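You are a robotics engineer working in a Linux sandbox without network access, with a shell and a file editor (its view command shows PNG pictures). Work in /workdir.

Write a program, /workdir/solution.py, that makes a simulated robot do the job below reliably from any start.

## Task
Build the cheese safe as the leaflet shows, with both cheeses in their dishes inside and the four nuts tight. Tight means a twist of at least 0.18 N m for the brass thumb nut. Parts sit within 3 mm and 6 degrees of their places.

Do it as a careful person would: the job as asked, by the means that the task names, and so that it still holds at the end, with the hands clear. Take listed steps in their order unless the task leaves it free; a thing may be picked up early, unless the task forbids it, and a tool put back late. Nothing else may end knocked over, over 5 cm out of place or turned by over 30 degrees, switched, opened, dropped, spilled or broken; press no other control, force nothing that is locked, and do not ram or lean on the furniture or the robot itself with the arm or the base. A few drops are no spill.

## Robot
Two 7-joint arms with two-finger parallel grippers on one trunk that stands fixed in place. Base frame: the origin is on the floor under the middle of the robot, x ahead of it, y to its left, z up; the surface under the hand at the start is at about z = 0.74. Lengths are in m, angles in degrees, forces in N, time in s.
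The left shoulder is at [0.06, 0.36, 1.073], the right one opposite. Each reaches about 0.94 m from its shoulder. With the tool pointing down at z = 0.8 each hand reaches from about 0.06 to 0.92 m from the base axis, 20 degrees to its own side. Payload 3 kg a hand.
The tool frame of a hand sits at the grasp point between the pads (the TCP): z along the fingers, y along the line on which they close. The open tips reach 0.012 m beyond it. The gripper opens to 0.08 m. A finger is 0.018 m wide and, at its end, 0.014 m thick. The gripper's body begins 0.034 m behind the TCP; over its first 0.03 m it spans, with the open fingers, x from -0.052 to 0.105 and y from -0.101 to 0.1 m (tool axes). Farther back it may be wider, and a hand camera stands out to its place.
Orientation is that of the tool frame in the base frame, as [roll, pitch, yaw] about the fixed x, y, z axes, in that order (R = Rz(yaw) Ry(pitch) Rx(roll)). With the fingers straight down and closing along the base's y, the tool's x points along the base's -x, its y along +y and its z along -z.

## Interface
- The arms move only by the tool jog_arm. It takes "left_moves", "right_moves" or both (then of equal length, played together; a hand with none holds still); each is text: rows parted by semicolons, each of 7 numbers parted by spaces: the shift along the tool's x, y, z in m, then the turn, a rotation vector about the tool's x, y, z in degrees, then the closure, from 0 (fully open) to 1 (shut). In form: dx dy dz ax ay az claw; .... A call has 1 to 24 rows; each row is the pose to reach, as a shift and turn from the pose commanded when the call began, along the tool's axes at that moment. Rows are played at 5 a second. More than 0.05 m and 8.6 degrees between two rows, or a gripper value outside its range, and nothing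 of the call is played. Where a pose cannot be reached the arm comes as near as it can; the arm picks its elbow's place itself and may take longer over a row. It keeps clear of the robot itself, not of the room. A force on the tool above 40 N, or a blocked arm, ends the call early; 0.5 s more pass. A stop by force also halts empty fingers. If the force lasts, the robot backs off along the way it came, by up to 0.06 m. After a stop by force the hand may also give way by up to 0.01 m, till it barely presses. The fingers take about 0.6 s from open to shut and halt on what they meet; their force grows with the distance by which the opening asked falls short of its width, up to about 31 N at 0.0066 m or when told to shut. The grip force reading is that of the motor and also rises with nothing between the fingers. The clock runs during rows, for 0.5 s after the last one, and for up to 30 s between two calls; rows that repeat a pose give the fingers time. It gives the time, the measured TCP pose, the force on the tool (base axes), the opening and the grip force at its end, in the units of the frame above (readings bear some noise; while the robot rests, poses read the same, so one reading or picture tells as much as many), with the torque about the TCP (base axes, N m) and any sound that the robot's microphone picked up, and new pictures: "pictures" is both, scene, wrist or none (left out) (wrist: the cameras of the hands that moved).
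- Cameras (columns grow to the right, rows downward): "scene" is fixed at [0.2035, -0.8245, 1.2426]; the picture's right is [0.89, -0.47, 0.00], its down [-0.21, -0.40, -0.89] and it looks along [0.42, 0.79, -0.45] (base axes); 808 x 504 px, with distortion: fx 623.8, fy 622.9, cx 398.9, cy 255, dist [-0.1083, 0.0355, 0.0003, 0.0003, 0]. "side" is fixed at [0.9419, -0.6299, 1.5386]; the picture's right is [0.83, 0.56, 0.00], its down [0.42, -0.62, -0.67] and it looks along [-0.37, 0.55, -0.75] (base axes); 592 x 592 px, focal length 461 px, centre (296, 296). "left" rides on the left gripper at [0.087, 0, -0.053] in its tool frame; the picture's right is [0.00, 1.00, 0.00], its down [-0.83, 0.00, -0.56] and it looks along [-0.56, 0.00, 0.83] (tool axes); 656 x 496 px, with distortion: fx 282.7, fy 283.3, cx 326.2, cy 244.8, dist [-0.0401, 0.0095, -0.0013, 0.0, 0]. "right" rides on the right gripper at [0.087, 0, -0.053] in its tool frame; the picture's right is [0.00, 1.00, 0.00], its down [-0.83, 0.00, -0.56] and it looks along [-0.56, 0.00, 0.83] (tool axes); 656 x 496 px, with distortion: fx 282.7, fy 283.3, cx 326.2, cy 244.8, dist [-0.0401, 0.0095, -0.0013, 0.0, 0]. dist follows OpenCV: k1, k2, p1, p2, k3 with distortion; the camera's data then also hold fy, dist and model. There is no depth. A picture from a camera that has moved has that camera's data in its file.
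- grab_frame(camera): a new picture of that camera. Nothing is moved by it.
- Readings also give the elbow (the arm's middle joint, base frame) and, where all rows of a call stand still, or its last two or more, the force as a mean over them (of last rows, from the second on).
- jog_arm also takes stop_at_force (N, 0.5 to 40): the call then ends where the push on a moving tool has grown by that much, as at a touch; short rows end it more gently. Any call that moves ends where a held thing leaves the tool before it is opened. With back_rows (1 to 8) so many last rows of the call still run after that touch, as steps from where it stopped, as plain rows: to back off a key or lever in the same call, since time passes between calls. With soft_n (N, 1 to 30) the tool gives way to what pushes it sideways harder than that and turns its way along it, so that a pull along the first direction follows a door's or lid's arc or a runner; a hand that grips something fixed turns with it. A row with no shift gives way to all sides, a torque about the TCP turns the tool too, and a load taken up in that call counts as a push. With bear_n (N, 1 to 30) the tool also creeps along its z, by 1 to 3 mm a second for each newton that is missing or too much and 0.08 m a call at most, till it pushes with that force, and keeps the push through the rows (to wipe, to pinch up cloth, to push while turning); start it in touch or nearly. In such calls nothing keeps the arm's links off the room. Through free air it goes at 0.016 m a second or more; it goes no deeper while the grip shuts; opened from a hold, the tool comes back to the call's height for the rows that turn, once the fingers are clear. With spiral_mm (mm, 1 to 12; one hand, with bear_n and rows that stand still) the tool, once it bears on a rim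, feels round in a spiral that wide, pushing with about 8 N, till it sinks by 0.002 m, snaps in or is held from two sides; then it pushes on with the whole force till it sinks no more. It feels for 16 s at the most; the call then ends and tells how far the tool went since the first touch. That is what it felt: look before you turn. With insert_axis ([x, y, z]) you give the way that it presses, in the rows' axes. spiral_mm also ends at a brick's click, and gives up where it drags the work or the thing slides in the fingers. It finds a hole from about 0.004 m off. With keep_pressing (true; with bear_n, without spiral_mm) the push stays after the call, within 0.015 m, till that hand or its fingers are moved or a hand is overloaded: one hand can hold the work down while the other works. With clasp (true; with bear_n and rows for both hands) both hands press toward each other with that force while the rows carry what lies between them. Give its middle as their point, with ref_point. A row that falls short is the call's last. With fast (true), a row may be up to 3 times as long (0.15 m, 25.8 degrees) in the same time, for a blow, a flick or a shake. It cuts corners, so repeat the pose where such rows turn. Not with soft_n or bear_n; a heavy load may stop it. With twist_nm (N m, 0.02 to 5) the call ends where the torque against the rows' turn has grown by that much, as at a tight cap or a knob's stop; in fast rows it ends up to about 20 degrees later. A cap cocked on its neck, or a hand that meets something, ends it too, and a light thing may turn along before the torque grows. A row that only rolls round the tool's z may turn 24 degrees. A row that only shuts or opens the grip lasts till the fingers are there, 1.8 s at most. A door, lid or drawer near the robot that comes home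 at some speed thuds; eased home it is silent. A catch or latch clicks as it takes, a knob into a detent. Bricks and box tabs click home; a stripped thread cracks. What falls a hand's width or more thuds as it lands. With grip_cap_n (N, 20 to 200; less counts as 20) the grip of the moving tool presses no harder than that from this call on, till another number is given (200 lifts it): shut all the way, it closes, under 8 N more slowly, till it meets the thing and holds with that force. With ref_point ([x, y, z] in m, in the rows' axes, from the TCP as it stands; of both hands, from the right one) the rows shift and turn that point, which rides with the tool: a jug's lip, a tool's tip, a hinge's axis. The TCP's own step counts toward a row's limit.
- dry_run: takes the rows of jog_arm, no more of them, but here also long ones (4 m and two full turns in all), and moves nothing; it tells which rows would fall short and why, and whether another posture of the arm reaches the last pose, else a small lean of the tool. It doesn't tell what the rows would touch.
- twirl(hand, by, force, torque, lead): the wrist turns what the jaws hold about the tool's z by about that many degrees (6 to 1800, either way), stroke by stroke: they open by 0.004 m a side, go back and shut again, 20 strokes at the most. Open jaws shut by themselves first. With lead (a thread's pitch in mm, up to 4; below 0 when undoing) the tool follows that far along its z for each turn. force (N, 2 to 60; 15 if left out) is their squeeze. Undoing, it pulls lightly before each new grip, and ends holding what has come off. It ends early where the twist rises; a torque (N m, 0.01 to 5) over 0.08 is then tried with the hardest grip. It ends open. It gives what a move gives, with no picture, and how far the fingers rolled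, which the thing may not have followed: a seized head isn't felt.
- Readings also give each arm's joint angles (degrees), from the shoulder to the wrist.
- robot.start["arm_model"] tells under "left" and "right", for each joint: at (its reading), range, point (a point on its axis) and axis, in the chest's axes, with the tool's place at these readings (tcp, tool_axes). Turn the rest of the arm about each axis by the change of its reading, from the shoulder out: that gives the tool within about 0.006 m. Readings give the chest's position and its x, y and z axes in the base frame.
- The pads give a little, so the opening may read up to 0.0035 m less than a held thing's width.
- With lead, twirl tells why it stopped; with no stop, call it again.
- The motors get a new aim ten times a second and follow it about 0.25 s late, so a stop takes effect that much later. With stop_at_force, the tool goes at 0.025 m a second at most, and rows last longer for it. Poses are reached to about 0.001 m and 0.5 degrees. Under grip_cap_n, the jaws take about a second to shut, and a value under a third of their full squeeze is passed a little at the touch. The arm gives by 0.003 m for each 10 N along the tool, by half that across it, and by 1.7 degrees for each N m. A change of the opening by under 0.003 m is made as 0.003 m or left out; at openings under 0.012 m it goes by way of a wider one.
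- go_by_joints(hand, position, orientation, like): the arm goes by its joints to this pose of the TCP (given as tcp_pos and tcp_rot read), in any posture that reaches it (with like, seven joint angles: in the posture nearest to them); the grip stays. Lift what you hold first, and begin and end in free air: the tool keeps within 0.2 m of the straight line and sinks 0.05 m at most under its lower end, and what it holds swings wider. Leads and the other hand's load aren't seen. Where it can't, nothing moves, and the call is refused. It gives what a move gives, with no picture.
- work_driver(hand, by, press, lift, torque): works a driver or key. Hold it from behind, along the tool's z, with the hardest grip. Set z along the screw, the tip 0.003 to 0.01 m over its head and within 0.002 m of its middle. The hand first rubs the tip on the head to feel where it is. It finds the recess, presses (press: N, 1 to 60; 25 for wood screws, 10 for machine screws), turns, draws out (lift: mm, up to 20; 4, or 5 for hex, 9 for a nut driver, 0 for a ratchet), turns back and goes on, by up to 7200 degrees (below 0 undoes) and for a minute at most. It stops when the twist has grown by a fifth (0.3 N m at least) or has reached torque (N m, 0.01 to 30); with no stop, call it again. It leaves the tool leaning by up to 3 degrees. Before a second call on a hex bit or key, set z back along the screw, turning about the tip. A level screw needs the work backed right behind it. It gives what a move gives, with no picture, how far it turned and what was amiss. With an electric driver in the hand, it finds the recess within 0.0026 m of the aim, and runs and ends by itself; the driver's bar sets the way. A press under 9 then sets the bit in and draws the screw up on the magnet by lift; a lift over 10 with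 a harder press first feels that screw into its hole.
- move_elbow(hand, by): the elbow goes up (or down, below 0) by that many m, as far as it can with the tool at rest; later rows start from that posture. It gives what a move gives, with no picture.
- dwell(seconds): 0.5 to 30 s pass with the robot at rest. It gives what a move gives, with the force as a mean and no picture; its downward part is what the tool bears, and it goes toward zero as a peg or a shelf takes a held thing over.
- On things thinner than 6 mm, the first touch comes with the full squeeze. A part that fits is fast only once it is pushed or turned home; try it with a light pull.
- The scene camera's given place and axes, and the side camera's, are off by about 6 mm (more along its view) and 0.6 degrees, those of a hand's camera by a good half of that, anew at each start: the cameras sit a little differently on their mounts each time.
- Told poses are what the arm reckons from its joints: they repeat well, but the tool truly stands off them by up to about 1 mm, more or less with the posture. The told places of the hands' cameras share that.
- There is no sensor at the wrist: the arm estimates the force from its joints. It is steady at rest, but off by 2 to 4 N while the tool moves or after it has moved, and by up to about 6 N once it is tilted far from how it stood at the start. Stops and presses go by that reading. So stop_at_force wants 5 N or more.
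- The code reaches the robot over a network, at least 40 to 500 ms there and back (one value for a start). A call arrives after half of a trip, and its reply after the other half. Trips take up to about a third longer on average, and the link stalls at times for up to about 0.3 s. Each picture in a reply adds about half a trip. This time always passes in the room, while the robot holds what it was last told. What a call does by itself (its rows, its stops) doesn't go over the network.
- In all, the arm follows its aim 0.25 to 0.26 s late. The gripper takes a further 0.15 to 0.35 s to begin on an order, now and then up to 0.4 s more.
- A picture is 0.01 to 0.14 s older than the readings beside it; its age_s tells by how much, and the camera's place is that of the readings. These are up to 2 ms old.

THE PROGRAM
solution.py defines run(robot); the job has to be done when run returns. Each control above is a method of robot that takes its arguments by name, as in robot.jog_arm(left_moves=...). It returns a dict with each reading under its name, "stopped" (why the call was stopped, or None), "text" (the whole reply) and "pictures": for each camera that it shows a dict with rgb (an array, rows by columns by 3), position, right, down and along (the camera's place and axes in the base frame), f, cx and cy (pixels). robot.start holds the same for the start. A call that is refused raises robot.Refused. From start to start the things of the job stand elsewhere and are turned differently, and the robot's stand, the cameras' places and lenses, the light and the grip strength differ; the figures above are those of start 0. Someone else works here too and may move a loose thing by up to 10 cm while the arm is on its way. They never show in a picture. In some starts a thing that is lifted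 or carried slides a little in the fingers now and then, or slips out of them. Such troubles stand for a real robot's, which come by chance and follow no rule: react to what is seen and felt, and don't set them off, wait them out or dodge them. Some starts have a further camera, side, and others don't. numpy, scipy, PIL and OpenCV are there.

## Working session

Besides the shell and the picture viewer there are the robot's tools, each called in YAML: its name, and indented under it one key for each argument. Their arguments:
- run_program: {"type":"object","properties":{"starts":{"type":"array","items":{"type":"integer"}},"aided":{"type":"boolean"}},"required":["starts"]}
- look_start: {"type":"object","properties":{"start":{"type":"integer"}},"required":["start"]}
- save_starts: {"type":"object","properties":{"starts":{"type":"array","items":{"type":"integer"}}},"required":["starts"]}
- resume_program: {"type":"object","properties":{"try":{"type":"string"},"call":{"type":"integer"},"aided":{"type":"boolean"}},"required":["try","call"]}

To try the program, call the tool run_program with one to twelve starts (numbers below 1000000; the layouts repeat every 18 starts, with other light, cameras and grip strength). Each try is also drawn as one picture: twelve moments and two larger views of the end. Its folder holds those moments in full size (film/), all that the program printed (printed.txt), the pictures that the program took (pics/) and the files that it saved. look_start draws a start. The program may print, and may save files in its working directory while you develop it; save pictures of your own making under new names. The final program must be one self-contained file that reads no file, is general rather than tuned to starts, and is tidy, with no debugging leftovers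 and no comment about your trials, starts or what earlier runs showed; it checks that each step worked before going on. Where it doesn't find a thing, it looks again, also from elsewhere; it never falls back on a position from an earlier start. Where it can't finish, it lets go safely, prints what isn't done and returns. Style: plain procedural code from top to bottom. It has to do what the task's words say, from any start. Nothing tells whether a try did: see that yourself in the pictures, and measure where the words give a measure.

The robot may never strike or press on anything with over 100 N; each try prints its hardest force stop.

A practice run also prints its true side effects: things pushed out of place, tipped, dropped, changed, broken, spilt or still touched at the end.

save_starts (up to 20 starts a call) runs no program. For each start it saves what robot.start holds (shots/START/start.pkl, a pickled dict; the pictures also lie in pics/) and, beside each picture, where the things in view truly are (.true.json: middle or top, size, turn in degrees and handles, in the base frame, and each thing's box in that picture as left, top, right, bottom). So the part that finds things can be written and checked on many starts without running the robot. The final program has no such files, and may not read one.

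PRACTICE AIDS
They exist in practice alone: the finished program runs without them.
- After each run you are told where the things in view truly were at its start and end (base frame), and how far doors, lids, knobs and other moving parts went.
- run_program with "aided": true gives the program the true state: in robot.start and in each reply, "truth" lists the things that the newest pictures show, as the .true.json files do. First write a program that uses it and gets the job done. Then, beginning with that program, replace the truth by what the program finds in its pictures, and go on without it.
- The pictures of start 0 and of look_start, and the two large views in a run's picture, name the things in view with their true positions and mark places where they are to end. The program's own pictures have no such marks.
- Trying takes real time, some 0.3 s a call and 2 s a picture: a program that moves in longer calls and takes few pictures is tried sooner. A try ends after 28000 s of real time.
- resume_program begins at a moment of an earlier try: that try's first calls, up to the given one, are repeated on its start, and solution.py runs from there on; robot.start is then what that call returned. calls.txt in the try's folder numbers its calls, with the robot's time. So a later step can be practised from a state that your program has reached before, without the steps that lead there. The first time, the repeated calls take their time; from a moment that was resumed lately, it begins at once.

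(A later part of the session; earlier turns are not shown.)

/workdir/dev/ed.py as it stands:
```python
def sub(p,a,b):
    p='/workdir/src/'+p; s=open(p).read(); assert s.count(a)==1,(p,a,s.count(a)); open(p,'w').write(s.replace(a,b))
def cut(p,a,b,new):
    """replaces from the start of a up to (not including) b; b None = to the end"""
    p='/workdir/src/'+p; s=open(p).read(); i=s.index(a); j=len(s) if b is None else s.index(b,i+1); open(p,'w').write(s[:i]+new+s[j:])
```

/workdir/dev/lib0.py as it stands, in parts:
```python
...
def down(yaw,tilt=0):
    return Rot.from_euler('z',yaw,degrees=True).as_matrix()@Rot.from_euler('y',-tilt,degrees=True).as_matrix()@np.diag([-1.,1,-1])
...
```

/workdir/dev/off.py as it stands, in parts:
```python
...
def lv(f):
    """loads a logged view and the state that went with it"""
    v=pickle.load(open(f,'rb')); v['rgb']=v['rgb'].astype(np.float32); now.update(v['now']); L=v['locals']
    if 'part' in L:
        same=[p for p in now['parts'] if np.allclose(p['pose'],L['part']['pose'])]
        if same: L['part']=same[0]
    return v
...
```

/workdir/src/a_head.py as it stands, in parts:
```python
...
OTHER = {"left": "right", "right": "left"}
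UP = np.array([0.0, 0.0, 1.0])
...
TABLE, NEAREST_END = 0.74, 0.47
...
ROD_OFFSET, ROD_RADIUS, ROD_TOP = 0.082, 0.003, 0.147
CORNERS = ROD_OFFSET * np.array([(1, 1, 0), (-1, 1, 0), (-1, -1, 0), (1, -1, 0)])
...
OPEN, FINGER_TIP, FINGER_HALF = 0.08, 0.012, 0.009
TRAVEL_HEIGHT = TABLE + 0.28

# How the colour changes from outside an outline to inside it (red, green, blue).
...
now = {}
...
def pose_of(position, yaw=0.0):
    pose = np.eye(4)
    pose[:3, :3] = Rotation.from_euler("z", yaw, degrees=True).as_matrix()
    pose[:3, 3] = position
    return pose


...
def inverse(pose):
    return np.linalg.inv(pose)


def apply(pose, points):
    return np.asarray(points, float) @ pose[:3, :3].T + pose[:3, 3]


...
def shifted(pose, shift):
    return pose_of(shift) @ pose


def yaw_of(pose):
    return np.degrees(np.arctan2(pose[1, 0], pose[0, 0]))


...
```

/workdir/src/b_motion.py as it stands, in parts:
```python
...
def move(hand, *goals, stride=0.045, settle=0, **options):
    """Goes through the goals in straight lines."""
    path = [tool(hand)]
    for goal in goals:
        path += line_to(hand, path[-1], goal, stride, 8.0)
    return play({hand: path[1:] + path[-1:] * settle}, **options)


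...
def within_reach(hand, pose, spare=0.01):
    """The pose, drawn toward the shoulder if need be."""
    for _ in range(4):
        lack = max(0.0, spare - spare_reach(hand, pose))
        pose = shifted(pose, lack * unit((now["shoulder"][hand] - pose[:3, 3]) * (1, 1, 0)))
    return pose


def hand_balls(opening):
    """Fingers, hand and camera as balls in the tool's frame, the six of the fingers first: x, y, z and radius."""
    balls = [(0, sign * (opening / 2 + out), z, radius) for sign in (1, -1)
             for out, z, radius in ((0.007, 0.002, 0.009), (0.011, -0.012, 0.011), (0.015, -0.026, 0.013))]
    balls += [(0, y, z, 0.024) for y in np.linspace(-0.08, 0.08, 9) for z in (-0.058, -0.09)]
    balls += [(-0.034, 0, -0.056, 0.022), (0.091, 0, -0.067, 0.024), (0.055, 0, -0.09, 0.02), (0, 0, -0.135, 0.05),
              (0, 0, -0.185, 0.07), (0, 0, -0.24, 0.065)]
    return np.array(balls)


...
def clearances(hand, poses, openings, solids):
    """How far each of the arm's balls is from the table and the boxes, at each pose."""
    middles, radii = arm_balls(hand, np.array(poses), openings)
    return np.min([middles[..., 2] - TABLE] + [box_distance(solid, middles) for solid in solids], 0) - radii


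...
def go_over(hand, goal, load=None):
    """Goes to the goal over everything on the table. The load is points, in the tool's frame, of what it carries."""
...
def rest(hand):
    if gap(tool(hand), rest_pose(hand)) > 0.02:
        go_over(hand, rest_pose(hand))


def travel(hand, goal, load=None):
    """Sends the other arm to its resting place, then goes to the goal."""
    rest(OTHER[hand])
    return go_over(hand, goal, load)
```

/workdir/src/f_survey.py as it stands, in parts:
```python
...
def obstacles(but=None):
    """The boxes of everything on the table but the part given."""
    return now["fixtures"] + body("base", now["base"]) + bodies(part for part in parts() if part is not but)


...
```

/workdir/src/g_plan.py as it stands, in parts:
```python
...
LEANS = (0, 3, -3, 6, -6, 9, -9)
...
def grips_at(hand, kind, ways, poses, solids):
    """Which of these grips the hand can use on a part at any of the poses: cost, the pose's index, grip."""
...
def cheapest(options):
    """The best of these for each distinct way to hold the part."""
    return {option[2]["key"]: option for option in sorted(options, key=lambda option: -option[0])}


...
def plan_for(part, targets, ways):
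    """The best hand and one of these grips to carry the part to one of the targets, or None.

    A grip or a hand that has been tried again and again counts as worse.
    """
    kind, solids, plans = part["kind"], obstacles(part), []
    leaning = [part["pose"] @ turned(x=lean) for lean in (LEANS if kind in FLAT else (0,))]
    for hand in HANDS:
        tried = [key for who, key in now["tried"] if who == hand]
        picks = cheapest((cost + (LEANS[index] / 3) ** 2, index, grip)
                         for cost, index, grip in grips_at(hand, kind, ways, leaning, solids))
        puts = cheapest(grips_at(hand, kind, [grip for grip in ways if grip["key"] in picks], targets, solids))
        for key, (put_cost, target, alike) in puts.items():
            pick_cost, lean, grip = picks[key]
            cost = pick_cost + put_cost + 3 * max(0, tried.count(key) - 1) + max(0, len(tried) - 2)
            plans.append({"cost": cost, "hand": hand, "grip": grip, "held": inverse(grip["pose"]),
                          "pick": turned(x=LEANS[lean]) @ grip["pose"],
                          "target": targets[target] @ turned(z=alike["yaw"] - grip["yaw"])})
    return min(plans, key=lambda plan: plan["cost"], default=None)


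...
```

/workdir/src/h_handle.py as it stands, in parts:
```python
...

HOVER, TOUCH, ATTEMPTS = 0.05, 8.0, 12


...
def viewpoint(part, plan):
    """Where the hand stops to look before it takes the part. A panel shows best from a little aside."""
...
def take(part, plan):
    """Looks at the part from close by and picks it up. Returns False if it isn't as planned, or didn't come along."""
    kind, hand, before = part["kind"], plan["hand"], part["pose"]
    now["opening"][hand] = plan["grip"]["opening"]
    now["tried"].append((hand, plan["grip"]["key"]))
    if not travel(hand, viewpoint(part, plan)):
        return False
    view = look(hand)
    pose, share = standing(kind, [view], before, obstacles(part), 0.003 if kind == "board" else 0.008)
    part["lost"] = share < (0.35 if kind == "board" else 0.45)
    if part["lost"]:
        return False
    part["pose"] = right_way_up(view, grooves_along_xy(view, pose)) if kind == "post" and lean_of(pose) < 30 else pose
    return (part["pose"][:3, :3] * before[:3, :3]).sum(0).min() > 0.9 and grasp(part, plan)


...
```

View /workdir/runs/031_start403/film.png

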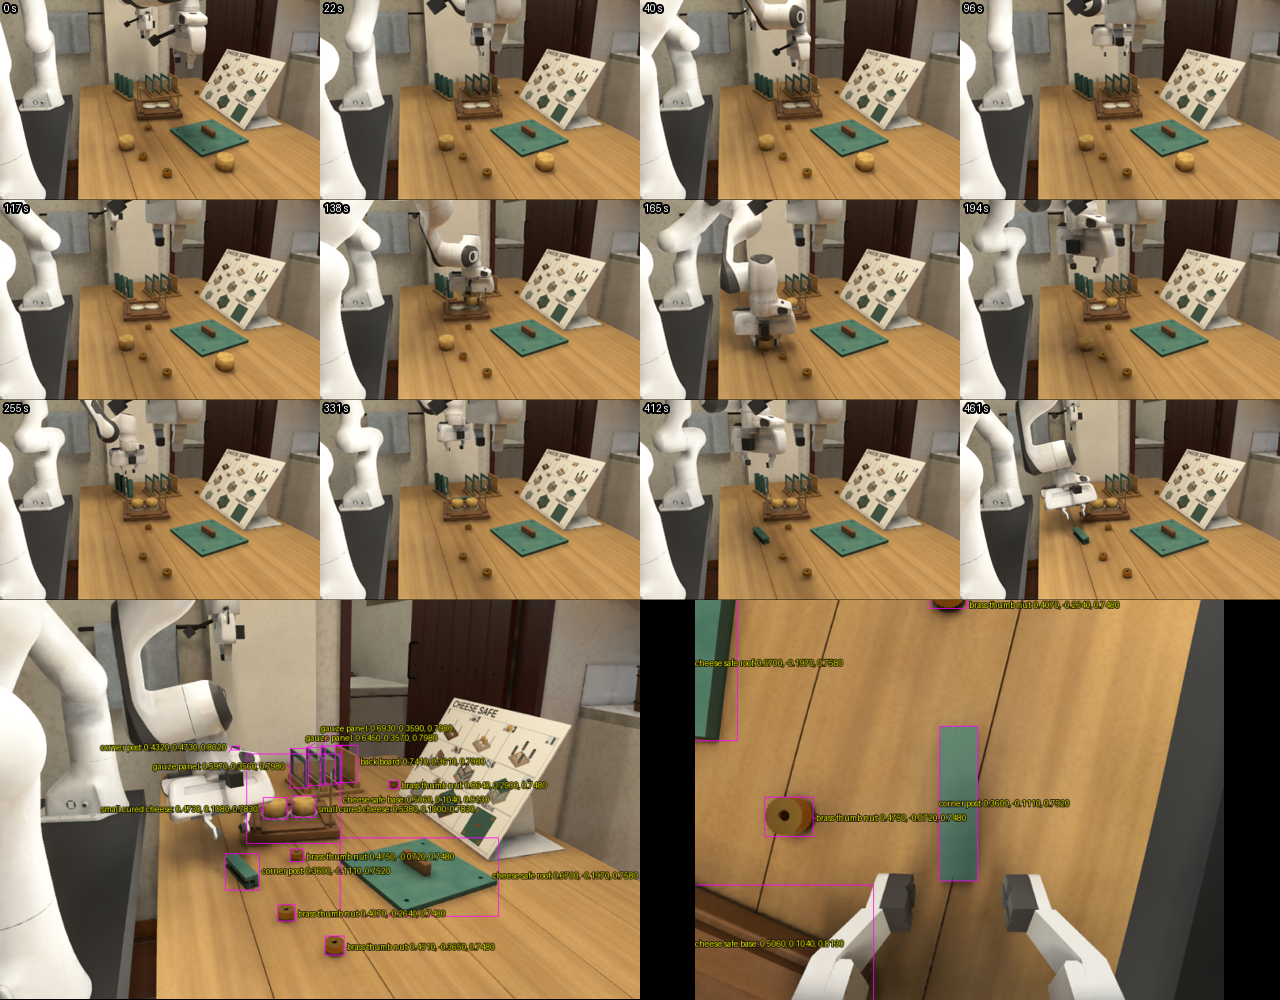

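```bash
cd /workdir; export OMP_NUM_THREADS=1; cat > dev/t1.py <<'E'
exec(open('dev/off.py').read())
v=lv('runs/031_start403/v151.pkl')
part=[p for p in now['parts'] if p['lost']][0]
T=pose_of((.3487,-.0689,.8199)); T[:3,:3]=Rotation.from_euler('xyz',[179.8,-35.4,-75.9],degrees=True).as_matrix()
print(now['base'][:3,3],yaw_of(now['base']))
rods=apply(now['base'],CORNERS+ROD_TOP*UP)
print('rod tips in tool frame',apply(inverse(T),rods)*1e3)
for dz in (0.02,0,-.02,-.04,-.06):
    c=clearances('right',[shifted(T,dz*UP)],.04,obstacles(part))[0]; print(dz,c.argmin(),c.min(),hand_balls(.04)[min(c.argmin(),29)])
E
python3 dev/t1.py; grep -n "^15[4-9]\|^16" runs/031_start403/track.txt | cut -c1-150 | tail -4
```

```text
[0.5057 0.1044 0.7399] 171.77090106226512
rod tips in tool frame [[ -30.591   -87.1078 -104.2089]
 [  20.1978 -238.9356  -68.6449]
 [-103.4593 -300.9363 -156.7404]
 [-154.2482 -149.1085 -192.3045]]
0.02 7 0.01620479637187408 [ 0.    -0.08  -0.09   0.024]
0 7 0.007145865615576397 [ 0.    -0.08  -0.09   0.024]
-0.02 7 0.006530827804361504 [ 0.    -0.08  -0.09   0.024]
-0.04 7 0.006530827804361504 [ 0.    -0.08  -0.09   0.024]
-0.06 7 0.006530827804361504 [ 0.    -0.08  -0.09   0.024]
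42:160 move r t=450.4 p [350.  -68.8 820.1] rot [178.9 -35.4 -75.6] w 39.7 F [-2.3  0.1  2.1] elbow [ 191 -235 1345] q [ 36  19  18 136 -38  58 -20]
43:161 move r t=453.8 p [349.4 -68.8 820.3] rot [179.5 -35.9 -76.2] w 39.7 F [-2.7  1.2  2.6] elbow [ 192 -236 1345] q [ 35  20  19 136 -39  59 -19]
44:162 move r t=457.1 p [350.8 -69.4 819.1] rot [179.2 -35.7 -76.4] w 39.7 F [-3.6  1.   1.6] elbow [ 195 -236 1344] q [ 34  20  20 135 -39  59 -19]
45:163 move r t=460.4 p [349.1 -70.  818.5] rot [179.8 -35.4 -76.1] w 39.7 F [-3.  -0.4  2. ] elbow [ 194 -238 1345] q [ 33  20  21 136 -40  58 -18]
```

```bash
cd /workdir; export OMP_NUM_THREADS=1; cat dev/x4.py; cat dev/x5.py; time python3 dev/x4.py > dev/x4_before.txt 2>&1; cut -c1-230 dev/x4_before.txt
```

```text
exec(open('/workdir/dev/fake.py').read())
for s in map(int,sys.argv[1:]) if sys.argv[1:] else range(18):
    fake(s); now["tried"]=[]; out=[]; t0=time.time()
    shift=best_shift(); out.append('shift %.2f %.2f -> %.2f %.2f'%(*shift[:2],*(now['base'][:2,3]+shift[:2])))
    def relay(p,keep,why):
        pl=plan_for(p,resting_poses(p,0,keep),grips(p["kind"])); out.append('[%s %s %s]'%(why,p['kind'],'--' if pl is None else '%.0f %.2f'%(pl['cost'],gap(p['pose'],pl['target']))))
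        if pl: p['pose']=pl['target']
    for p in in_the_way(shift): relay(p,swept(shift),'way')
    now['base']=shifted(now['base'],shift)
    for p in parts('roof')+parts('nut'):
        t=trouble_beside(now["base"],ways_to_take(p)); out.append("t%.1f"%t)
        if t>AWKWARD: relay(p,(),"later")
    for kind in ('cheese','post','board','panel','roof','nut'):
        for p in parts(kind):
            pl=plan_for(p,free_seats(kind),upright_grips(kind))
            if pl is None: out.append(kind+':--'); continue
            g=pl['grip']; lean=lean_of(pl['pick']@pl['held'])
            out.append('%s:%s%s%s%s/%.0f'%(kind[:2],pl['hand'][0],g['tilt'] or '','o' if abs(g['pose'][0,3])>.01 else '','L%.0f'%lean if lean>1 else '',pl['cost'])); p['pose']=pl['target']; p['done']=True
    print(s,' '.join(out),round(time.time()-t0,1))
# simulates the planner's ease stages for fallen parts at random places in the 18 layouts
exec(open('/workdir/dev/fake.py').read())
kind=sys.argv[1]; leans=[int(a) for a in sys.argv[2].split(',')]; rng=np.random.default_rng(1); res=[]
for s in map(int,sys.argv[3:]) if sys.argv[3:] else range(18):
  for lean in leans:
    fake(s); now['tried']=[]; t0=time.time()
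    for p in parts(): p.update(home=p['pose'],lost=False)
    now['base']=shifted(now['base'],best_shift()); part=parts(kind)[rng.integers(len(parts(kind)))]
    for k in STEPS:
        for p in parts(k):
            if p is part: break
            p['pose']=free_seats(k)[0]; p['done']=True
        if k==kind: break
    while True:
        spot=part['home'][:3,3]*(1,1,0)+TABLE*UP+np.r_[rng.normal(size=2)*0.08,0]
        pose=laid(kind,spot,turned(z=rng.uniform(0,360))@turned(y=lean)); m=pose@middle_of(kind)
        pts=apply(m,wire(kind)[:,:3])
        if floor_distance(obstacles(part),pts).min()>0.001 and margin_at(pts).min()>0.01: break
    part['pose']=pose; out=['%d lean %d at %.2f %.2f room %.0f:'%(s,lean,*spot[:2],floor_distance(obstacles(part),pts).min()*1e3)]; ok=False
    for _ in range(5):
        pl=plan_for(part,free_seats(kind),upright_grips(kind))
        if pl: out.append('SEAT %.0f'%pl['cost']); ok=True; break
        pl=plan_to_ease(part)
        if not pl: out.append('NONE'); break
        T=pl['target']; out.append('%s g%d (%.0f>%.0f) ->%.0f/%.0f'%(pl['hand'][0],pl['grip']['tilt'],tilt_of(part['pose']@pl['pick']),tilt_of(T@pl['grip']['pose']),lean_of(T),pl['cost']))
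        if kind in ROUND:
            T=min(levelled(kind,T),key=lambda q:-q[:3,2]@T[:3,2]); T=laid(kind,(T@middle_of(kind))[:3,3]*(1,1,0)+TABLE*UP,pose_of((0,0,0))@np.block([[T[:3,:3],np.zeros((3,1))],[np.array([[0,0,0,1.]])]]))
        part['pose']=shifted(T,np.r_[rng.normal(size=2)*0.001,0])
    res.append(ok); print(' '.join(out),'%.0fs'%(time.time()-t0),flush=True)
print(kind,sum(res),len(res))
0 shift -0.14 0.00 -> 0.51 0.02 t0.3 t2.4 t1.7 t3.2 [later nut 6 0.39] t3.9 [later nut 8 0.16] ch:r/1 ch:r/1 po:l/2 po:l/3 po:l/2 po:l/3 bo:l21oL3/8 pa:l/1 pa:l/2 pa:l/1 ro:r/0 nu:r/4 nu:r/2 nu:r/3 nu:l/2 3.2
1 shift -0.10 -0.04 -> 0.59 0.02 [way nut 4 0.52] t0.8 t2.9 t1.7 t1.7 t1.7 ch:l/1 ch:l12/3 po:r/3 po:r/2 po:r/2 po:r/3 bo:r/2 pa:r/1 pa:r/2 pa:r/1 ro:l/1 nu:l/3 nu:r/2 nu:l/2 nu:l/2 3.6
2 shift 0.00 0.00 -> 0.61 0.04 t0.3 t2.4 t1.7 t1.7 t1.7 ch:r-12/3 ch:r/2 po:l/3 po:l/3 po:l/3 po:l/2 bo:l/1 pa:l/1 pa:l/2 pa:l/1 ro:r/1 nu:l/3 nu:r/2 nu:r/3 nu:r/3 1.9
3 shift -0.18 0.00 -> 0.51 -0.07 [way cheese 1 0.22] t0.3 t2.0 t1.7 t1.7 t5.2 [later nut 9 0.16] ch:r/1 ch:r/2 po:l/3 po:l/2 po:l/4 po:l/3 bo:lL3/3 pa:l/2 pa:l/2 pa:l/1 ro:r/0 nu:r/2 nu:r/2 nu:r/2 nu:l/2 4.5
4 shift -0.12 -0.08 -> 0.62 -0.01 [way nut 4 0.24] t2.7 t3.2 [later nut 5 0.09] t2.2 t3.6 [later nut 6 0.10] t1.7 ch:r/2 ch:r/1 po:l/2 po:l/3 po:l/3 po:l/2 bo:l/2 pa:l/1 pa:l/2 pa:l/1 ro:r21/5 nu:l/3 nu:l/3 nu:r/2 nu:r/2 7.4
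5 shift -0.14 -0.02 -> 0.55 0.02 [way nut 4 0.18] t0.4 t2.9 t2.2 t2.4 t2.4 ch:l/1 ch:r/1 po:l/3 po:l/3 po:l/3 po:l/3 bo:l/2 pa:l/1 pa:l/1 pa:l/1 ro:r/1 nu:r/3 nu:r/3 nu:l12/4 nu:r/3 4.0
6 shift -0.20 -0.14 -> 0.52 0.08 [way cheese 1 0.29] [way nut 5 0.31] t0.3 t1.7 t1.7 t1.7 t1.7 ch:r/2 ch:l/2 po:l/2 po:l/2 po:l/2 po:l/2 bo:l/2 pa:l/2 pa:l/2 pa:l/1 ro:r/1 nu:r/2 nu:r/2 nu:l/2 nu:r/3 5.6
7 shift -0.06 0.00 -> 0.50 0.10 t0.3 t2.8 t2.4 t2.4 t2.6 ch:l/2 ch:r/1 po:l/3 po:l/3 po:l/3 po:l/2 bo:l/1 pa:l/2 pa:l/1 pa:l/1 ro:r/1 nu:r-12/4 nu:r/4 nu:r/4 nu:l12/4 2.1
8 shift 0.00 0.00 -> 0.41 0.04 t0.3 t2.9 t1.8 t1.7 t1.7 ch:r/3 ch:r/1 po:l/3 po:l/3 po:l/3 po:l/3 bo:l/1 pa:l/1 pa:l/2 pa:l/1 ro:r/0 nu:l/3 nu:l/2 nu:r/2 nu:r/2 2.1
9 shift -0.08 -0.04 -> 0.56 0.07 [way cheese 2 0.10] t0.3 t3.1 [later nut 5 0.14] t2.6 t2.6 t2.0 ch:r/2 ch:r/1 po:l/3 po:l/3 po:l/3 po:l/3 bo:l/1 pa:l/1 pa:l/2 pa:l/1 ro:r/1 nu:l/3 nu:r-12/4 nu:l12/4 nu:l/2 6.4
10 shift -0.12 0.04 -> 0.56 0.02 [way cheese 2 0.14] t0.3 t1.7 t1.7 t2.7 t4.0 [later nut 8 0.44] ch:l/2 ch:r/2 po:l/2 po:l/3 po:l/3 po:l/2 bo:l-21L6/10 pa:l/1 pa:l/2 pa:l/1 ro:r/0 nu:r/2 nu:r/2 nu:r12/5 nu:r/4 5.0
11 shift 0.00 0.00 -> 0.49 0.02 t0.3 t2.4 t1.7 t1.7 t1.7 ch:r/2 ch:l-12/3 po:l/3 po:l/3 po:l/3 po:l/2 bo:l/1 pa:l/1 pa:l/2 pa:l/1 ro:r/0 nu:l/3 nu:r/2 nu:l/2 nu:r/2 2.1
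12 shift -0.06 -0.02 -> 0.53 0.08 t0.3 t2.4 t2.5 t1.7 t2.5 ch:r/1 ch:r/2 po:l/2 po:l/3 po:l/2 po:l/2 bo:l/1 pa:l/1 pa:l/2 pa:l/1 ro:r/1 nu:l/3 nu:r/3 nu:r/3 nu:l12/4 2.2
13 shift -0.08 0.00 -> 0.53 -0.04 [way cheese 2 0.09] t0.3 t2.5 t2.4 t2.4 t1.7 ch:l/2 ch:r/2 po:l/3 po:l/3 po:l/3 po:l/3 bo:l/2 pa:l/2 pa:l/2 pa:l/1 ro:r/0 nu:r/3 nu:r/4 nu:l12/4 nu:r/2 4.5
14 shift -0.10 0.02 -> 0.58 -0.02 [way nut 4 0.21] t0.3 t2.4 t2.4 t2.4 t1.7 ch:r/2 ch:l/2 po:l/3 po:l/3 po:l/3 po:l/2 bo:l/2 pa:l/2 pa:l/2 pa:l/1 ro:r/1 nu:r/4 nu:r/3 nu:r/3 nu:l/2 3.9
15 shift 0.00 0.00 -> 0.49 -0.01 t0.3 t1.7 t2.0 t1.7 t4.0 [later nut --] ch:r/2 ch:l/1 po:l/2 po:l/3 po:l/2 po:l/3 bo:l/1 pa:l/2 pa:l/2 pa:l/1 ro:r/0 nu:r/2 nu:r/2 nu:r/2 nu:l28/6 1.9
16 shift 0.00 0.00 -> 0.44 -0.09 t0.3 t2.5 t4.0 [later nut 3 0.10] t1.7 t2.4 ch:r/3 ch:r-12/3 po:r/3 po:l/3 po:l/3 po:l/4 bo:l/2 pa:l/2 pa:l/2 pa:l/1 ro:r/0 nu:r/3 nu:r/2 nu:r/2 nu:r12/4 3.8
17 shift -0.10 0.04 -> 0.57 -0.04 [way cheese 2 0.14] t0.3 t2.5 t2.4 t2.1 t3.1 [later nut 7 0.41] ch:l/2 ch:r/1 po:l/2 po:l/3 po:l/3 po:l/3 bo:l/2 pa:l/2 pa:l/2 pa:l/1 ro:r/0 nu:r/4 nu:r/4 nu:r/3 nu:l/2 5.0
real	1m9.737s
user	1m7.051s
sys	0m2.622s
```

```bash
cd /workdir; export OMP_NUM_THREADS=1; cat > dev/e1.py <<'E'
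exec(open('dev/ed.py').read())
sub('b_motion.py','''    balls += [(0, y, z, 0.024) for y in np.linspace(-0.08, 0.08, 9) for z in (-0.058, -0.09)]
''','''    balls += [(x, y, z, 0.024) for y in np.linspace(-0.08, 0.08, 9) for x, z in ((0, -0.058), (0.01, -0.09), (-0.01, -0.09))]
''')
sub('b_motion.py','''    """Sends the other arm to its resting place, then goes to the goal."""
    rest(OTHER[hand])
    return go_over(hand, goal, load)
''','''    """Sends the other arm to its resting place, then goes to the goal. Close to things, it feels its way down."""
    rest(OTHER[hand])
    descent = [within_reach(hand, shifted(goal, height * UP), 0.003) for height in np.arange(0.14, 0, -0.01)] + [goal]
    close = clearances(hand, descent, now["opening"][hand], obstacles()).min(1) < 0.012
    if not close.any():
        return go_over(hand, goal, load)
    return (go_over(hand, descent[max(0, close.argmax() - 1)], load)
            and move(hand, goal, settle=1, stop_at_force=2 * TOUCH))
''')
sub('a_head.py','''TRAVEL_HEIGHT = TABLE + 0.28
''','''TRAVEL_HEIGHT, HOVER = TABLE + 0.28, 0.05
# The push (N) that counts as a touch.
TOUCH = 8.0
''')
sub('h_handle.py','''HOVER, TOUCH, ATTEMPTS = 0.05, 8.0, 12
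''','''ATTEMPTS = 12
''')
sub('h_handle.py','''    if not travel(hand, viewpoint(part, plan)):
        return False
''','''    if not travel(hand, viewpoint(part, plan)):
        now["tried"] += now["tried"][-1:] * 2
        return False
''')
sub('g_plan.py','''    A grip or a hand that has been tried again and again counts as worse.
''','''    A grip or a hand that has been tried again and again counts as worse, and in the end the grip is given up.
''')
sub('g_plan.py','''        picks = cheapest((cost + (LEANS[index] / 3) ** 2, index, grip)
                         for cost, index, grip in grips_at(hand, kind, ways, leaning, solids))
''','''        picks = cheapest((cost + (LEANS[index] / 3) ** 2, index, grip)
                         for cost, index, grip in grips_at(hand, kind, ways, leaning, solids)
                         if tried.count(grip["key"]) < 5)
''')
E
python3 dev/e1.py; python3 dev/t1.py; python3 dev/x4.py > dev/x4_after.txt 2>&1; cut -c1-230 dev/x4_after.txt
```

```text
[0.5057 0.1044 0.7399] 171.77090106226512
rod tips in tool frame [[ -30.591   -87.1078 -104.2089]
 [  20.1978 -238.9356  -68.6449]
 [-103.4593 -300.9363 -156.7404]
 [-154.2482 -149.1085 -192.3045]]
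0.02 8 0.006605538393843868 [-0.01  -0.08  -0.09   0.024]
0 8 -0.0011515702300177871 [-0.01  -0.08  -0.09   0.024]
-0.02 8 -0.0011545051231855626 [-0.01  -0.08  -0.09   0.024]
-0.04 8 -0.0011545051231855626 [-0.01  -0.08  -0.09   0.024]
-0.06 8 -0.0011545051231855626 [-0.01  -0.08  -0.09   0.024]
0 shift -0.14 0.00 -> 0.51 0.02 t0.3 t2.4 t1.7 t3.2 [later nut 6 0.39] t3.9 [later nut 8 0.16] ch:r/1 ch:r/2 po:l/2 po:l/3 po:l/2 po:l/3 bo:l21oL3/8 pa:l/1 pa:l/2 pa:l/1 ro:r/0 nu:r/4 nu:r/2 nu:r/3 nu:l/2 3.6
1 shift -0.10 -0.04 -> 0.59 0.02 [way nut 4 0.52] t0.8 t2.9 t1.7 t1.7 t1.7 ch:l/1 ch:l12/3 po:r/3 po:r/2 po:r/2 po:r/3 bo:r/2 pa:r/1 pa:r/2 pa:r/1 ro:l/1 nu:l/3 nu:r/2 nu:l/2 nu:l/2 4.1
2 shift 0.00 0.00 -> 0.61 0.04 t0.3 t2.4 t1.7 t1.7 t1.7 ch:r-12/3 ch:r/3 po:l/3 po:l/3 po:l/3 po:l/2 bo:l/1 pa:l/1 pa:l/2 pa:l/1 ro:r/1 nu:l/3 nu:r/2 nu:r/3 nu:r/3 2.1
3 shift -0.18 0.00 -> 0.51 -0.07 [way cheese 1 0.22] t0.3 t2.0 t1.7 t1.7 t5.2 [later nut 9 0.16] ch:r/1 ch:r-12/3 po:l/3 po:l/2 po:l/4 po:l/3 bo:lL3/3 pa:l/2 pa:l/2 pa:l/1 ro:r/0 nu:r/2 nu:r/2 nu:r/2 nu:l/2 5.4
4 shift -0.12 -0.08 -> 0.62 -0.01 [way nut 4 0.24] t2.7 t3.2 [later nut 5 0.09] t2.2 t3.6 [later nut 6 0.10] t1.7 ch:r/2 ch:r/2 po:l/2 po:l/3 po:l/3 po:l/2 bo:l/2 pa:l/1 pa:l/2 pa:l/1 ro:r21/5 nu:l/3 nu:l/3 nu:r/2 nu:r/2 8.8
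5 shift -0.14 -0.02 -> 0.55 0.02 [way nut 4 0.18] t0.4 t2.9 t2.2 t2.4 t2.4 ch:l/1 ch:r/2 po:l/3 po:l/3 po:l/3 po:l/3 bo:l/2 pa:l/1 pa:l/1 pa:l/1 ro:r/1 nu:r/3 nu:r/3 nu:l12/4 nu:r/3 4.6
6 shift -0.20 -0.14 -> 0.52 0.08 [way cheese 1 0.29] [way nut 6 0.31] t0.3 t1.7 t1.7 t1.7 t1.7 ch:r/2 ch:l/2 po:l/2 po:l/2 po:l/2 po:l/2 bo:l/2 pa:l/2 pa:l/2 pa:l/1 ro:r/1 nu:r/2 nu:r/2 nu:l/2 nu:r/3 6.6
7 shift -0.06 0.00 -> 0.50 0.10 t0.3 t2.8 t2.4 t2.4 t2.6 ch:l/2 ch:r/2 po:l/3 po:l/3 po:l/3 po:l/2 bo:l/1 pa:l/2 pa:l/1 pa:l/1 ro:r/1 nu:r-12/4 nu:r/4 nu:r/4 nu:l12/4 2.2
8 shift 0.00 0.00 -> 0.41 0.04 t0.3 t2.9 t1.8 t1.7 t1.7 ch:r/3 ch:l/2 po:l/3 po:l/3 po:l/3 po:l/3 bo:l/1 pa:l/1 pa:l/2 pa:l/1 ro:r/0 nu:l/4 nu:l/2 nu:r/2 nu:r/2 2.2
9 shift -0.08 -0.04 -> 0.56 0.07 [way cheese 2 0.10] t0.3 t3.1 [later nut 5 0.14] t2.6 t2.6 t2.0 ch:r/2 ch:r/2 po:l/3 po:l/3 po:l/3 po:l/3 bo:l/1 pa:l/1 pa:l/2 pa:l/1 ro:r/1 nu:l/3 nu:r-12/4 nu:l12/4 nu:l/2 7.5
10 shift -0.12 0.04 -> 0.56 0.02 [way cheese 2 0.14] t0.3 t1.7 t1.7 t2.7 t4.0 [later nut 8 0.44] ch:l/2 ch:r/3 po:l/2 po:l/3 po:l/3 po:l/2 bo:l-21L6/10 pa:l/1 pa:l/2 pa:l/1 ro:r/0 nu:r/2 nu:r/2 nu:r12/5 nu:r/4 5.9
11 shift 0.00 0.00 -> 0.49 0.02 t0.3 t2.4 t1.7 t1.9 t1.7 ch:r/2 ch:l-12/3 po:l/3 po:l/3 po:l/3 po:l/2 bo:l/1 pa:l/1 pa:l/2 pa:l/1 ro:r/0 nu:l/3 nu:r/2 nu:l/3 nu:r/2 2.3
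12 shift -0.06 -0.02 -> 0.53 0.08 t0.3 t2.4 t2.5 t1.7 t2.5 ch:r/1 ch:r/3 po:l/2 po:l/3 po:l/2 po:l/2 bo:l/1 pa:l/1 pa:l/2 pa:l/1 ro:r/1 nu:l/3 nu:r/3 nu:r/3 nu:l12/4 2.3
13 shift -0.08 0.00 -> 0.53 -0.04 [way cheese 2 0.09] t0.3 t2.5 t2.4 t2.4 t1.7 ch:l/2 ch:r-12/3 po:l/3 po:l/3 po:l/3 po:l/3 bo:l/2 pa:l/2 pa:l/2 pa:l/1 ro:r/0 nu:r/3 nu:r/4 nu:l12/4 nu:r/2 5.5
14 shift -0.10 0.02 -> 0.58 -0.02 [way nut 4 0.21] t0.3 t2.4 t2.4 t2.4 t1.7 ch:r/2 ch:l/2 po:l/3 po:l/3 po:l/3 po:l/2 bo:l/2 pa:l/2 pa:l/2 pa:l/1 ro:r/1 nu:r/4 nu:r/3 nu:r/3 nu:l/2 4.9
15 shift 0.00 0.00 -> 0.49 -0.01 t0.3 t1.7 t2.0 t1.7 t4.0 [later nut --] ch:r/2 ch:r/2 po:l/2 po:l/3 po:l/2 po:l/3 bo:l/1 pa:l/2 pa:l/2 pa:l/1 ro:r/0 nu:r/2 nu:r/2 nu:r/2 nu:l28/6 2.3
16 shift 0.00 0.00 -> 0.44 -0.09 t0.3 t2.5 t4.0 [later nut 4 0.10] t1.7 t2.4 ch:r/3 ch:r-12/3 po:r/3 po:l/3 po:l/3 po:l/4 bo:l/2 pa:l/2 pa:l/2 pa:l/1 ro:r/0 nu:r/3 nu:r/2 nu:r/2 nu:r12/4 5.1
17 shift -0.10 0.04 -> 0.57 -0.04 [way cheese 2 0.14] t0.3 t2.5 t2.4 t2.1 t3.1 [later nut 7 0.41] ch:l/2 ch:r/2 po:l/2 po:l/3 po:l/3 po:l/3 bo:l/2 pa:l/2 pa:l/2 pa:l/1 ro:r/0 nu:r/4 nu:r/4 nu:r/3 nu:l/2 6.4
```

```bash
cd /workdir; for d in runs/0{0,1,2}*; do [ -f $d/printed.txt ] && n=$(grep -c "scan_wide\|find_again" $d/printed.txt) && [ "$n" != 0 ] && echo "$d $(grep -c SLIP $d/printed.txt) slips; $(grep -h "scan_wide\|find_again" $d/printed.txt | cut -c1-50 | head -4 | tr '\n' '|')"; done | cut -c1-260
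```

```text
runs/015_start0 1 slips; [216] find_again roof [ 796.8 -259.8  750. ]|[224] find_again roof [ 796.2 -259.   750. ]|[232] find_again roof [ 796.1 -258.8  750. ]|
runs/015_start1 0 slips; [63] find_again cheese [847.1 239.6 778. ]|
runs/015_start3 1 slips; [227] find_again roof [ 756.  -433.2  750. ]|[235] find_again roof [ 755.6 -432.1  750. ]|[243] find_again roof [ 755.5 -432.6  750. ]|[251] find_again roof [ 755.7 -432.6  750. ]|
runs/020_start112 0 slips; [257] find_again roof [ 893.9 -407.7  750. ]|
runs/020_start113 0 slips; [226] find_again panel [536.7 -15.7 860.8]|
runs/020_start115 0 slips; [264] find_again nut [475.6 -72.2 756. ]|
runs/020_start117 0 slips; [243] find_again roof [ 722.7 -146.4  750. ]|
runs/020_start120 2 slips; [215] find_again panel [694.5 344.4 845. ]|
runs/020_start122 2 slips; [39] find_again nut [ 428.  -147.5 1020.5]|[153] find_again post [444.7 254.2 852. ]|
runs/021_start199 5 slips; [51] find_again cheese [845.7 240.4 778. ]|
runs/021_start203 5 slips; [69] find_again cheese [ 609.5 -171.   778. ]|[86] find_again cheese [ 668.3   -0.6 1035.1]|[111] find_again cheese [727.4  33.7 949.8]|
runs/021_start209 6 slips; [102] find_again cheese [799.5  32.7 778. ]|
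runs/021_start214 3 slips; [125] find_again cheese [ 487.5 -405.1  778. ]|
runs/021_start215 2 slips; [54] find_again cheese [ 495.6 -154.2  778. ]|[252] find_again post [568.8 289.1 852. ]|
runs/022_start301 1 slips; [76] find_again cheese [533.1 -13.9 927.4]|
runs/023_start122 2 slips; [29] find_again nut [519.2  -4.6 756. ]|[270] find_again nut [ 446.1 -252.1  992.4]|[287] find_again nut [ 471.5 -183.3  755.8]|
runs/023_start301 1 slips; [190] find_again panel [752.9 268.  845. ]|
runs/024_start214 0 slips; [188] find_again post [ 439.2  132.  1024.4]|[220] find_again post [ 710.2 -151.1  751.4]|
runs/025_start214 0 slips; [220] find_again post [ 710.2 -151.1  751.4]|[242] find_again post [ 760.9 -480.8  751.2]|[267] find_again post [ 781.1 -481.3  751.2]|[290] find_again post [ 760.1 -541.9  751.2]|
runs/026_start214 0 slips; [220] find_again post [ 710.2 -151.1  751.4]|[242] find_again post [ 739.9 -464.9  751.4]|
```

```bash
cd /workdir; cat src/c_vision.py; sed -n 1,95p src/d_shapes.py
```

```text
# ---------------------------------------------------------------- pictures

def camera_pose(picture):
    pose = pose_of(picture["position"])
    pose[:3, :3] = Rotation.from_matrix(np.stack([picture[axis] for axis in ("right", "down", "along")], 1)).as_matrix()
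    return pose


def view_of(name, picture):
    view = {"name": name, "rgb": cv2.GaussianBlur(picture["rgb"].astype(np.float32), (0, 0), 0.7) * now["balance"][name],
            "focal": np.array([picture["f"], picture.get("fy", picture["f"])]),
            "centre": np.array([picture["cx"], picture["cy"]]), "dist": picture.get("dist", np.zeros(5)),
            "told": camera_pose(picture), "solids": []}
    if name in HANDS:
        frame, half = tool(name), width(name) / 2
        view["tool"] = frame
        view["solids"] = [box(frame, (-0.022, -0.105, -0.11), (0.022, 0.105, -0.033))]
        for flip in (frame, frame @ turned(z=180)):
            view["solids"] += [box(flip, (-0.009, half, -0.01), (0.009, half + 0.016, 0.012)),
                               box(flip, (-0.01, half + 0.004, -0.018), (0.01, half + 0.021, -0.004)),
                               box(flip, (-0.011, half + 0.004, -0.036), (0.011, half + 0.028, -0.016))]
    return view


def look(name):
    return view_of(name, now["robot"].grab_frame(camera=name)["pictures"][name])


def eye_of(view):
    return view["tool"] @ now["mount"][view["name"]] if "tool" in view else view["told"]


def project(view, eye, points):
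    """Pixels of the points, and whether they lie in the picture."""
    local = apply(inverse(eye), points)
    flat = local[..., :2] / np.maximum(local[..., 2:], 1e-3)
    x, y = flat[..., 0], flat[..., 1]
    k1, k2, p1, p2, _ = view["dist"]
    r2 = x * x + y * y
    radial = 1 + k1 * r2 + k2 * r2 * r2
    bent = np.stack([x * radial + 2 * p1 * x * y + p2 * (r2 + 2 * x * x),
                     y * radial + p1 * (r2 + 2 * y * y) + 2 * p2 * x * y], -1)
    pixels = np.clip(bent * view["focal"] + view["centre"], -5000, 5000)
    inside = (pixels > 3).all(-1) & (pixels < np.array(view["rgb"].shape[1::-1]) - 4).all(-1)
    return pixels, inside & (local[..., 2] > 0.02) & (r2 < 3)


def sample(view, pixels, method=cv2.INTER_LINEAR):
    """Colours at a two-dimensional array of pixels."""
    return cv2.remap(view["rgb"], pixels.astype(np.float32), None, method, borderMode=cv2.BORDER_REPLICATE)


def colours_at(view, points):
    """Colours at a two-dimensional array of points, and which of these points lie in the picture."""
    pixels, inside = project(view, eye_of(view), points)
    return sample(view, pixels), inside


def greenness(colours):
    """1 on the kit's green paint, 0 on wood, brass and white."""
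    red, green = colours[..., 0], colours[..., 1]
    return np.clip((green - red) / (green + red + 10) / 0.08, 0, 1)


def paleness(colours):
    """1 on white, grey and green, 0 on wood, brass and cheese."""
    return np.clip((colours[..., 2] / (colours[..., 0] + 3) - 0.56) / 0.14, 0, 1)


def woodness(colours):
    return (np.abs(colours / (colours[..., :1] + 1) - WOOD)[..., 1:] < (0.08, 0.11)).all(-1)


# ---------------------------------------------------------------- fitting outlines to pictures
# An outline is an array with a row for each point: place, direction along it, direction out of it, colour change.

def edge(start, end, out, change, count):
    start, end = np.array(start, float), np.array(end, float)
    points = start + (np.arange(count)[:, None] + 0.5) / count * (end - start)
    return np.hstack([points, np.tile(np.r_[unit(end - start), out, change], (count, 1))])


def ring(centre, radius, change, count):
    angles = np.arange(count) * 2 * np.pi / count
    out = np.stack([np.cos(angles), np.sin(angles), 0 * angles], 1)
    return np.hstack([centre + radius * out, np.cross(UP, out), out, np.tile(change, (count, 1))])


def facing(outline, eye):
    return ((eye - outline[:, :3]) * outline[:, 6:9]).sum(1) > 0


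def flanks(eye, centre, radius, low, high, change, count):
    """The two sides of an upright cylinder as the eye sees them."""
    toward = (eye - (*centre, 0)) * (1, 1, 0)
    away = np.linalg.norm(toward)
    if away < 1.5 * radius + 0.2 * abs(eye[2] - high):
        return np.zeros((0, 12))
    toward, cosine = toward / away, radius / away
    outs = [cosine * toward + sign * np.sqrt(1 - cosine ** 2) * np.cross(UP, toward) for sign in (1, -1)]
    return np.vstack([edge((*centre, low) + radius * out, (*centre, high) + radius * out, out, change, count)
                      for out in outs])


def drum(eye, radius, low, high, count):
    """The edges of an upright cylinder that the eye sees."""
    rims = ((ring(high * UP, radius, ANY, count), eye[2] > high), (ring(low * UP, radius, ANY, count), eye[2] < low))
    return np.vstack([rim[facing(rim, eye) | whole] for rim, whole in rims] + [flanks(eye, (0, 0), radius, low, high, ANY, 6)])


def block(eye, low, high, change, spacing, inner=ANY):
    """The edges of a box that the eye sees: its contour with the given change, the others with the inner one."""
    corners, parts = np.array([low, high], float), []
    for axis, ends in itertools.product(range(3), itertools.product((0, 1), repeat=2)):
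        across = [(axis + 1) % 3, (axis + 2) % 3]
        start, end, out = corners[0].copy(), corners[1].copy(), np.zeros(3)
        start[across] = end[across] = corners[ends, across]
        out[across] = np.array(ends) * 2 - 1
        seen = ((eye - start) * out)[across] > 0
        if seen.any():
            count = max(3, int((end[axis] - start[axis]) / spacing))
            trim = 0.001 * np.eye(3)[axis]
            parts.append(edge(start + trim, end - trim, out, inner if seen.all() else change, count))
    return np.vstack(parts)


def placed(pose, outline):
    turn = pose[:3, :3].T
    return np.hstack([apply(pose, outline[:, :3]), outline[:, 3:6] @ turn, outline[:, 6:9] @ turn, outline[:, 9:]])


def moved(shape, pose):
    """The shape, put at the pose."""
    return lambda eye: placed(pose, shape(apply(inverse(pose), eye)))


def seen_outline(view, eye, shape, pose, solids):
    """The points of the outline that the view shows, their pixels and their outward normals there."""
    outline = shape(apply(inverse(pose), eye[:3, 3]))
    world = placed(pose, outline)
    pixels, inside = project(view, eye, world[:, :3])
    inside &= ~hidden(eye[:3, 3], world[:, :3], view["solids"] + list(solids), 0.001)
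    outline, world, pixels = outline[inside], world[inside], pixels[inside]
    normals = unit(project(view, eye, world[:, :3] + 1e-4 * world[:, 3:6])[0] - pixels)[:, ::-1] * (1, -1)
    outward = ((project(view, eye, world[:, :3] + 1e-4 * world[:, 6:9])[0] - pixels) * normals).sum(1)
    return outline, pixels, normals * np.where(outward < 0, -1, 1)[:, None]


def edge_strength(steps, changes):
    return np.where(changes.any(-1), (steps * changes).sum(-1), np.linalg.norm(steps, axis=-1))


def scan(views, shape, poses, shifts, solids=(), spread=1.3):
    """Of all the poses with all the shifts, the one at which most of the outline lies near edges (spread: pixels)."""
    scores = np.zeros((len(poses), len(shifts)))
    for view, (index, pose) in itertools.product(views, enumerate(poses)):
        eye = eye_of(view)
        outline, _, normals = seen_outline(view, eye, shape, pose, solids)
        if len(outline):
            pixels = project(view, eye, apply(pose, outline[:, :3]) + shifts[:, None])[0]
            inner, outer = (sample(view, pixels + out * normals) for out in (-spread, spread))
            strength = edge_strength(inner - outer, outline[:, 9:]) / (3 + 0.06 * outer.mean(-1))
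            scores[index] += np.tanh(np.maximum(strength, 0) ** 2).sum(1) / np.sqrt(len(outline))
    index, shift = np.unravel_index(np.argmax(scores), scores.shape)
    return shifted(poses[index], shifts[shift])


def match_edges(view, eye, shape, pose, reach, solids):
    """Looks across each point of the outline for its edge. Returns points, pixels found, normals and found flags."""
    outline, pixels, normals = seen_outline(view, eye, shape, pose, solids)
    if not len(outline):
        return outline[:, :3], pixels, normals, np.zeros(0, bool)
    offsets = np.arange(-reach - 1, reach + 1.01, 0.5)
    spots = pixels[:, None] + offsets[None, :, None] * normals[:, None]
    sideways = normals[:, None, ::-1] * (1, -1)
    profiles = sum(sample(view, spots + step * sideways, cv2.INTER_CUBIC) for step in (-1, 0, 1)) / 3
    strength = edge_strength(profiles[:, :-2] - profiles[:, 2:], outline[:, None, 9:])
    before, middle, after = strength[:, :-2], strength[:, 1:-1], strength[:, 2:]
    offsets = offsets[2:-2]
    peaks = (middle >= before) & (middle >= after) & (middle > 1.0 + 0.015 * profiles[:, 2:-2].mean(2))
    best = np.argmax(peaks * np.sqrt(np.abs(middle)) * np.exp(-0.5 * (offsets / reach) ** 2), 1)
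    before, middle, after, found = (values[np.arange(len(best)), best] for values in (before, middle, after, peaks))
    offset = offsets[best] + found * 0.25 * (before - after) / np.minimum(before - 2 * middle + after, -1e-6)
    return outline[:, :3], pixels + offset[:, None] * normals, normals, found


def fit(views, shape, pose, doubt, reaches=(8, 4, 2, 1.5), solids=(), calibrate=False):
    """Moves the pose till the shape's outline lies on the edges in the views.

    doubt tells how far the pose may be off: x, y, z in m, then roll, pitch, yaw in degrees. With calibrate, the
    camera's place on its hand is corrected as well, by the shape and by the fingers. Returns the pose and the share of
    the outline that was found.
    """
    doubt = np.r_[doubt[:3], np.radians(doubt[3:]), np.array([0.005] * 3 + [0.01] * 3) * calibrate]
    free = np.flatnonzero(doubt)
    state = np.zeros(12)

    def sights(guess):
        """For each outline in each view: the view, the camera's pose, the shape and the shape's pose."""
        eyes = [eye_of(view) @ nudge(guess[6:]) for view in views]
        return ([(view, eye, shape, pose @ nudge(guess[:6])) for view, eye in zip(views, eyes)]
                + [(dict(view, solids=[]), eye, fingers_outline, view["tool"])
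                   for view, eye in zip(views, eyes) if calibrate and reach < 6])

    def misses(guess):
        return np.concatenate([((project(view, eye, apply(place, points))[0] - pixels) * normals).sum(1)
                               for (view, eye, _, place), (points, pixels, normals, _) in zip(sights(guess), matches)])

    for reach in reaches:
        matches = [match_edges(*sight, reach, solids) for sight in sights(state)]
        found = np.concatenate([match[3] for match in matches])
        if found.sum() < 8:
            return pose, 0.0
        errors = misses(state)
        slopes = np.stack([(misses(state + 1e-5 * np.eye(12)[index]) - errors) / 1e-5 for index in free], 1)
        step = np.zeros(len(free))
        for scale in np.geomspace(reach, max(0.35, reach / 6), 8):
            weights = found / (1 + ((errors + slopes @ step) / scale) ** 2) ** 2
            step = -np.linalg.solve(slopes.T @ (slopes * weights[:, None]) + np.diag(doubt[free] ** -2.0),
                                    slopes.T @ (weights * errors) + state[free] / doubt[free] ** 2)
        state[free] += step
    share = np.sum(found & (np.abs(misses(state)) < 0.8)) / (len(found) + 8)
    if calibrate:
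        now["mount"][views[0]["name"]] = now["mount"][views[0]["name"]] @ nudge(state[6:])
    return pose @ nudge(state[:6]), share


# ---------------------------------------------------------------- the parts' outlines and bodies
# The base counts from the middle of its underside, with x along the dishes. Every other part counts from the middle
# of its top (the roof from that of its plate, with x along the handle). A post's grooves face its x and y.

def fingers_outline(eye):
    """The dark ends of the open fingers, in the tool's frame."""
    parts = []
    for sign in (1, -1):
        inner, outer = sign * (OPEN / 2 + 0.003), sign * (OPEN / 2 + 0.009)
        parts += [edge((0.009, inner, 0.0096), (0.009, outer, 0.0096), UP, DARK, 12),
                  edge((0.009, outer, 0.008), (0.009, outer, -0.005), (0, sign, 0), DARK, 12)]
    return np.vstack(parts)


def base_outline(eye):
    parts = []
    for sign in (1, -1):
        rim = ring((sign * DISH_RADIUS, 0, DISH_RIM), DISH_RADIUS, WHITE, 48)
        parts.append(rim[np.abs(rim[:, 0]) > 0.004])
    for quarter in range(4):
        turn = turned(z=90 * quarter)
        local = apply(inverse(turn), eye)
        side = [edge((PLATE_HALF, -0.097, PLATE_EDGE), (PLATE_HALF, 0.097, PLATE_EDGE), (1, 0, 0),
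                     DARK if local[0] < PLATE_HALF else LIGHT, 24),
                flanks(local, (ROD_OFFSET, ROD_OFFSET), ROD_RADIUS, ROD_TOP - 0.014, ROD_TOP - 0.002, GREY, 6)]
        parts.append(placed(turn, np.vstack(side)))
    return np.vstack(parts)


def tips_outline(eye):
    """The rods' ends over the roof."""
    parts = []
    for corner in CORNERS:
        top = ring(corner + ROD_TOP * UP, ROD_RADIUS - 0.0007, NOT_GREEN, 10)
        parts += [top[~facing(top, eye)],
                  flanks(eye, corner[:2], ROD_RADIUS, ROD_TOP - 0.009, ROD_TOP - 0.001, NOT_GREEN, 8)]
    return np.vstack(parts)


def post_outline(eye):
    outline = block(eye, (-POST_HALF, -POST_HALF, -POST_LENGTH), (POST_HALF, POST_HALF, 0), GREEN, 0.0015)
    upright = np.abs(outline[:, 5]) > 0.5
    beside_groove = np.abs(outline[:, :2]).min(1) > 0.0055
    return outline[np.where(upright, np.arange(len(outline)) % 4 == 0, beside_groove)]


def panel_outline(eye, change=GREEN):
    low, high = (-PANEL_HALF, -PANEL_THICK / 2, 0.0005 - PANEL_HEIGHT), (PANEL_HALF, PANEL_THICK / 2, -0.0005)
    outline = block(eye, low, high, change, 0.004)
    return np.vstack([outline] + [outline[np.abs(outline[:, 4]) > 0.5]] * 2)


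def board_outline(eye):
    return panel_outline(eye, ANY)


def roof_outline(eye):
    parts = [block(eye, (-ROOF_HALF, -ROOF_HALF, -ROOF_THICK), (ROOF_HALF, ROOF_HALF, 0), GREEN, 0.006, LIGHT)]
    outline = np.vstack(parts + [ring(corner, ROOF_HOLE, DARK, 10) for corner in CORNERS])
    half = np.array([HANDLE_HALF - 0.0015, HANDLE_THICK / 2 - 0.0003, 0])
    handle = block(eye, -half, half + (HANDLE_HEIGHT - 0.0013) * UP, NOT_GREEN, 0.003)
    return np.vstack([outline[~hidden(eye, outline[:, :3], body("roof", np.eye(4))[1:], 0.001)],
                      handle[handle[:, 9:].any(1)]])


def cheese_outline(eye):
    """The edge of the face that shows, and the contour of the rest."""
    if eye[2] < -CHEESE_HEIGHT / 2 - 1e-6:
        return moved(cheese_outline, flip_of("cheese"))(eye)
    parts = [flanks(eye, (0, 0), CHEESE_RADIUS, CHEESE_PROFILE[3, 1], CHEESE_PROFILE[2, 1], ANY, 6)]
    for index, (radius, height) in enumerate(CHEESE_PROFILE[1:-1]):
        circle = ring((0, 0, height), radius, ANY, 60)
        above, below = (((eye - circle[:, :3]) * (run * UP - rise * circle[:, 6:9])).sum(1) > 0
                        for run, rise in np.diff(CHEESE_PROFILE[index:index + 3], axis=0))
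        parts.append(circle[(above != below) | (above & (index == 0))])
    return np.vstack(parts)


def nut_outline(eye):
    parts, slope = [drum(eye, NUT_RADIUS, -NUT_KNURL, 0, 40)], unit(eye)[2]
    if slope < 0.3:
        parts.append(drum(eye, NUT_COLLAR, -NUT_HEIGHT, -NUT_KNURL, 20))
    if abs(slope) > 0.3:
        parts.append(ring((0, 0, -0.0007 if slope > 0 else 0.0007 - NUT_HEIGHT), NUT_HOLE, DARK, 16))
    return np.vstack(parts)


OUTLINES = {"base": base_outline, "post": post_outline, "panel": panel_outline, "board": board_outline,
            "roof": roof_outline, "cheese": cheese_outline, "nut": nut_outline}
HEIGHTS = {"post": POST_LENGTH, "panel": PANEL_HEIGHT, "board": PANEL_HEIGHT, "roof": ROOF_THICK,
           "cheese": CHEESE_HEIGHT, "nut": NUT_HEIGHT}
HALVES = {"post": (POST_HALF, POST_HALF), "panel": (PANEL_HALF, PANEL_THICK / 2), "board": (PANEL_HALF, PANEL_THICK / 2),
          "roof": (ROOF_HALF, ROOF_HALF), "cheese": (CHEESE_RADIUS, CHEESE_RADIUS), "nut": (NUT_RADIUS, NUT_RADIUS)}
```

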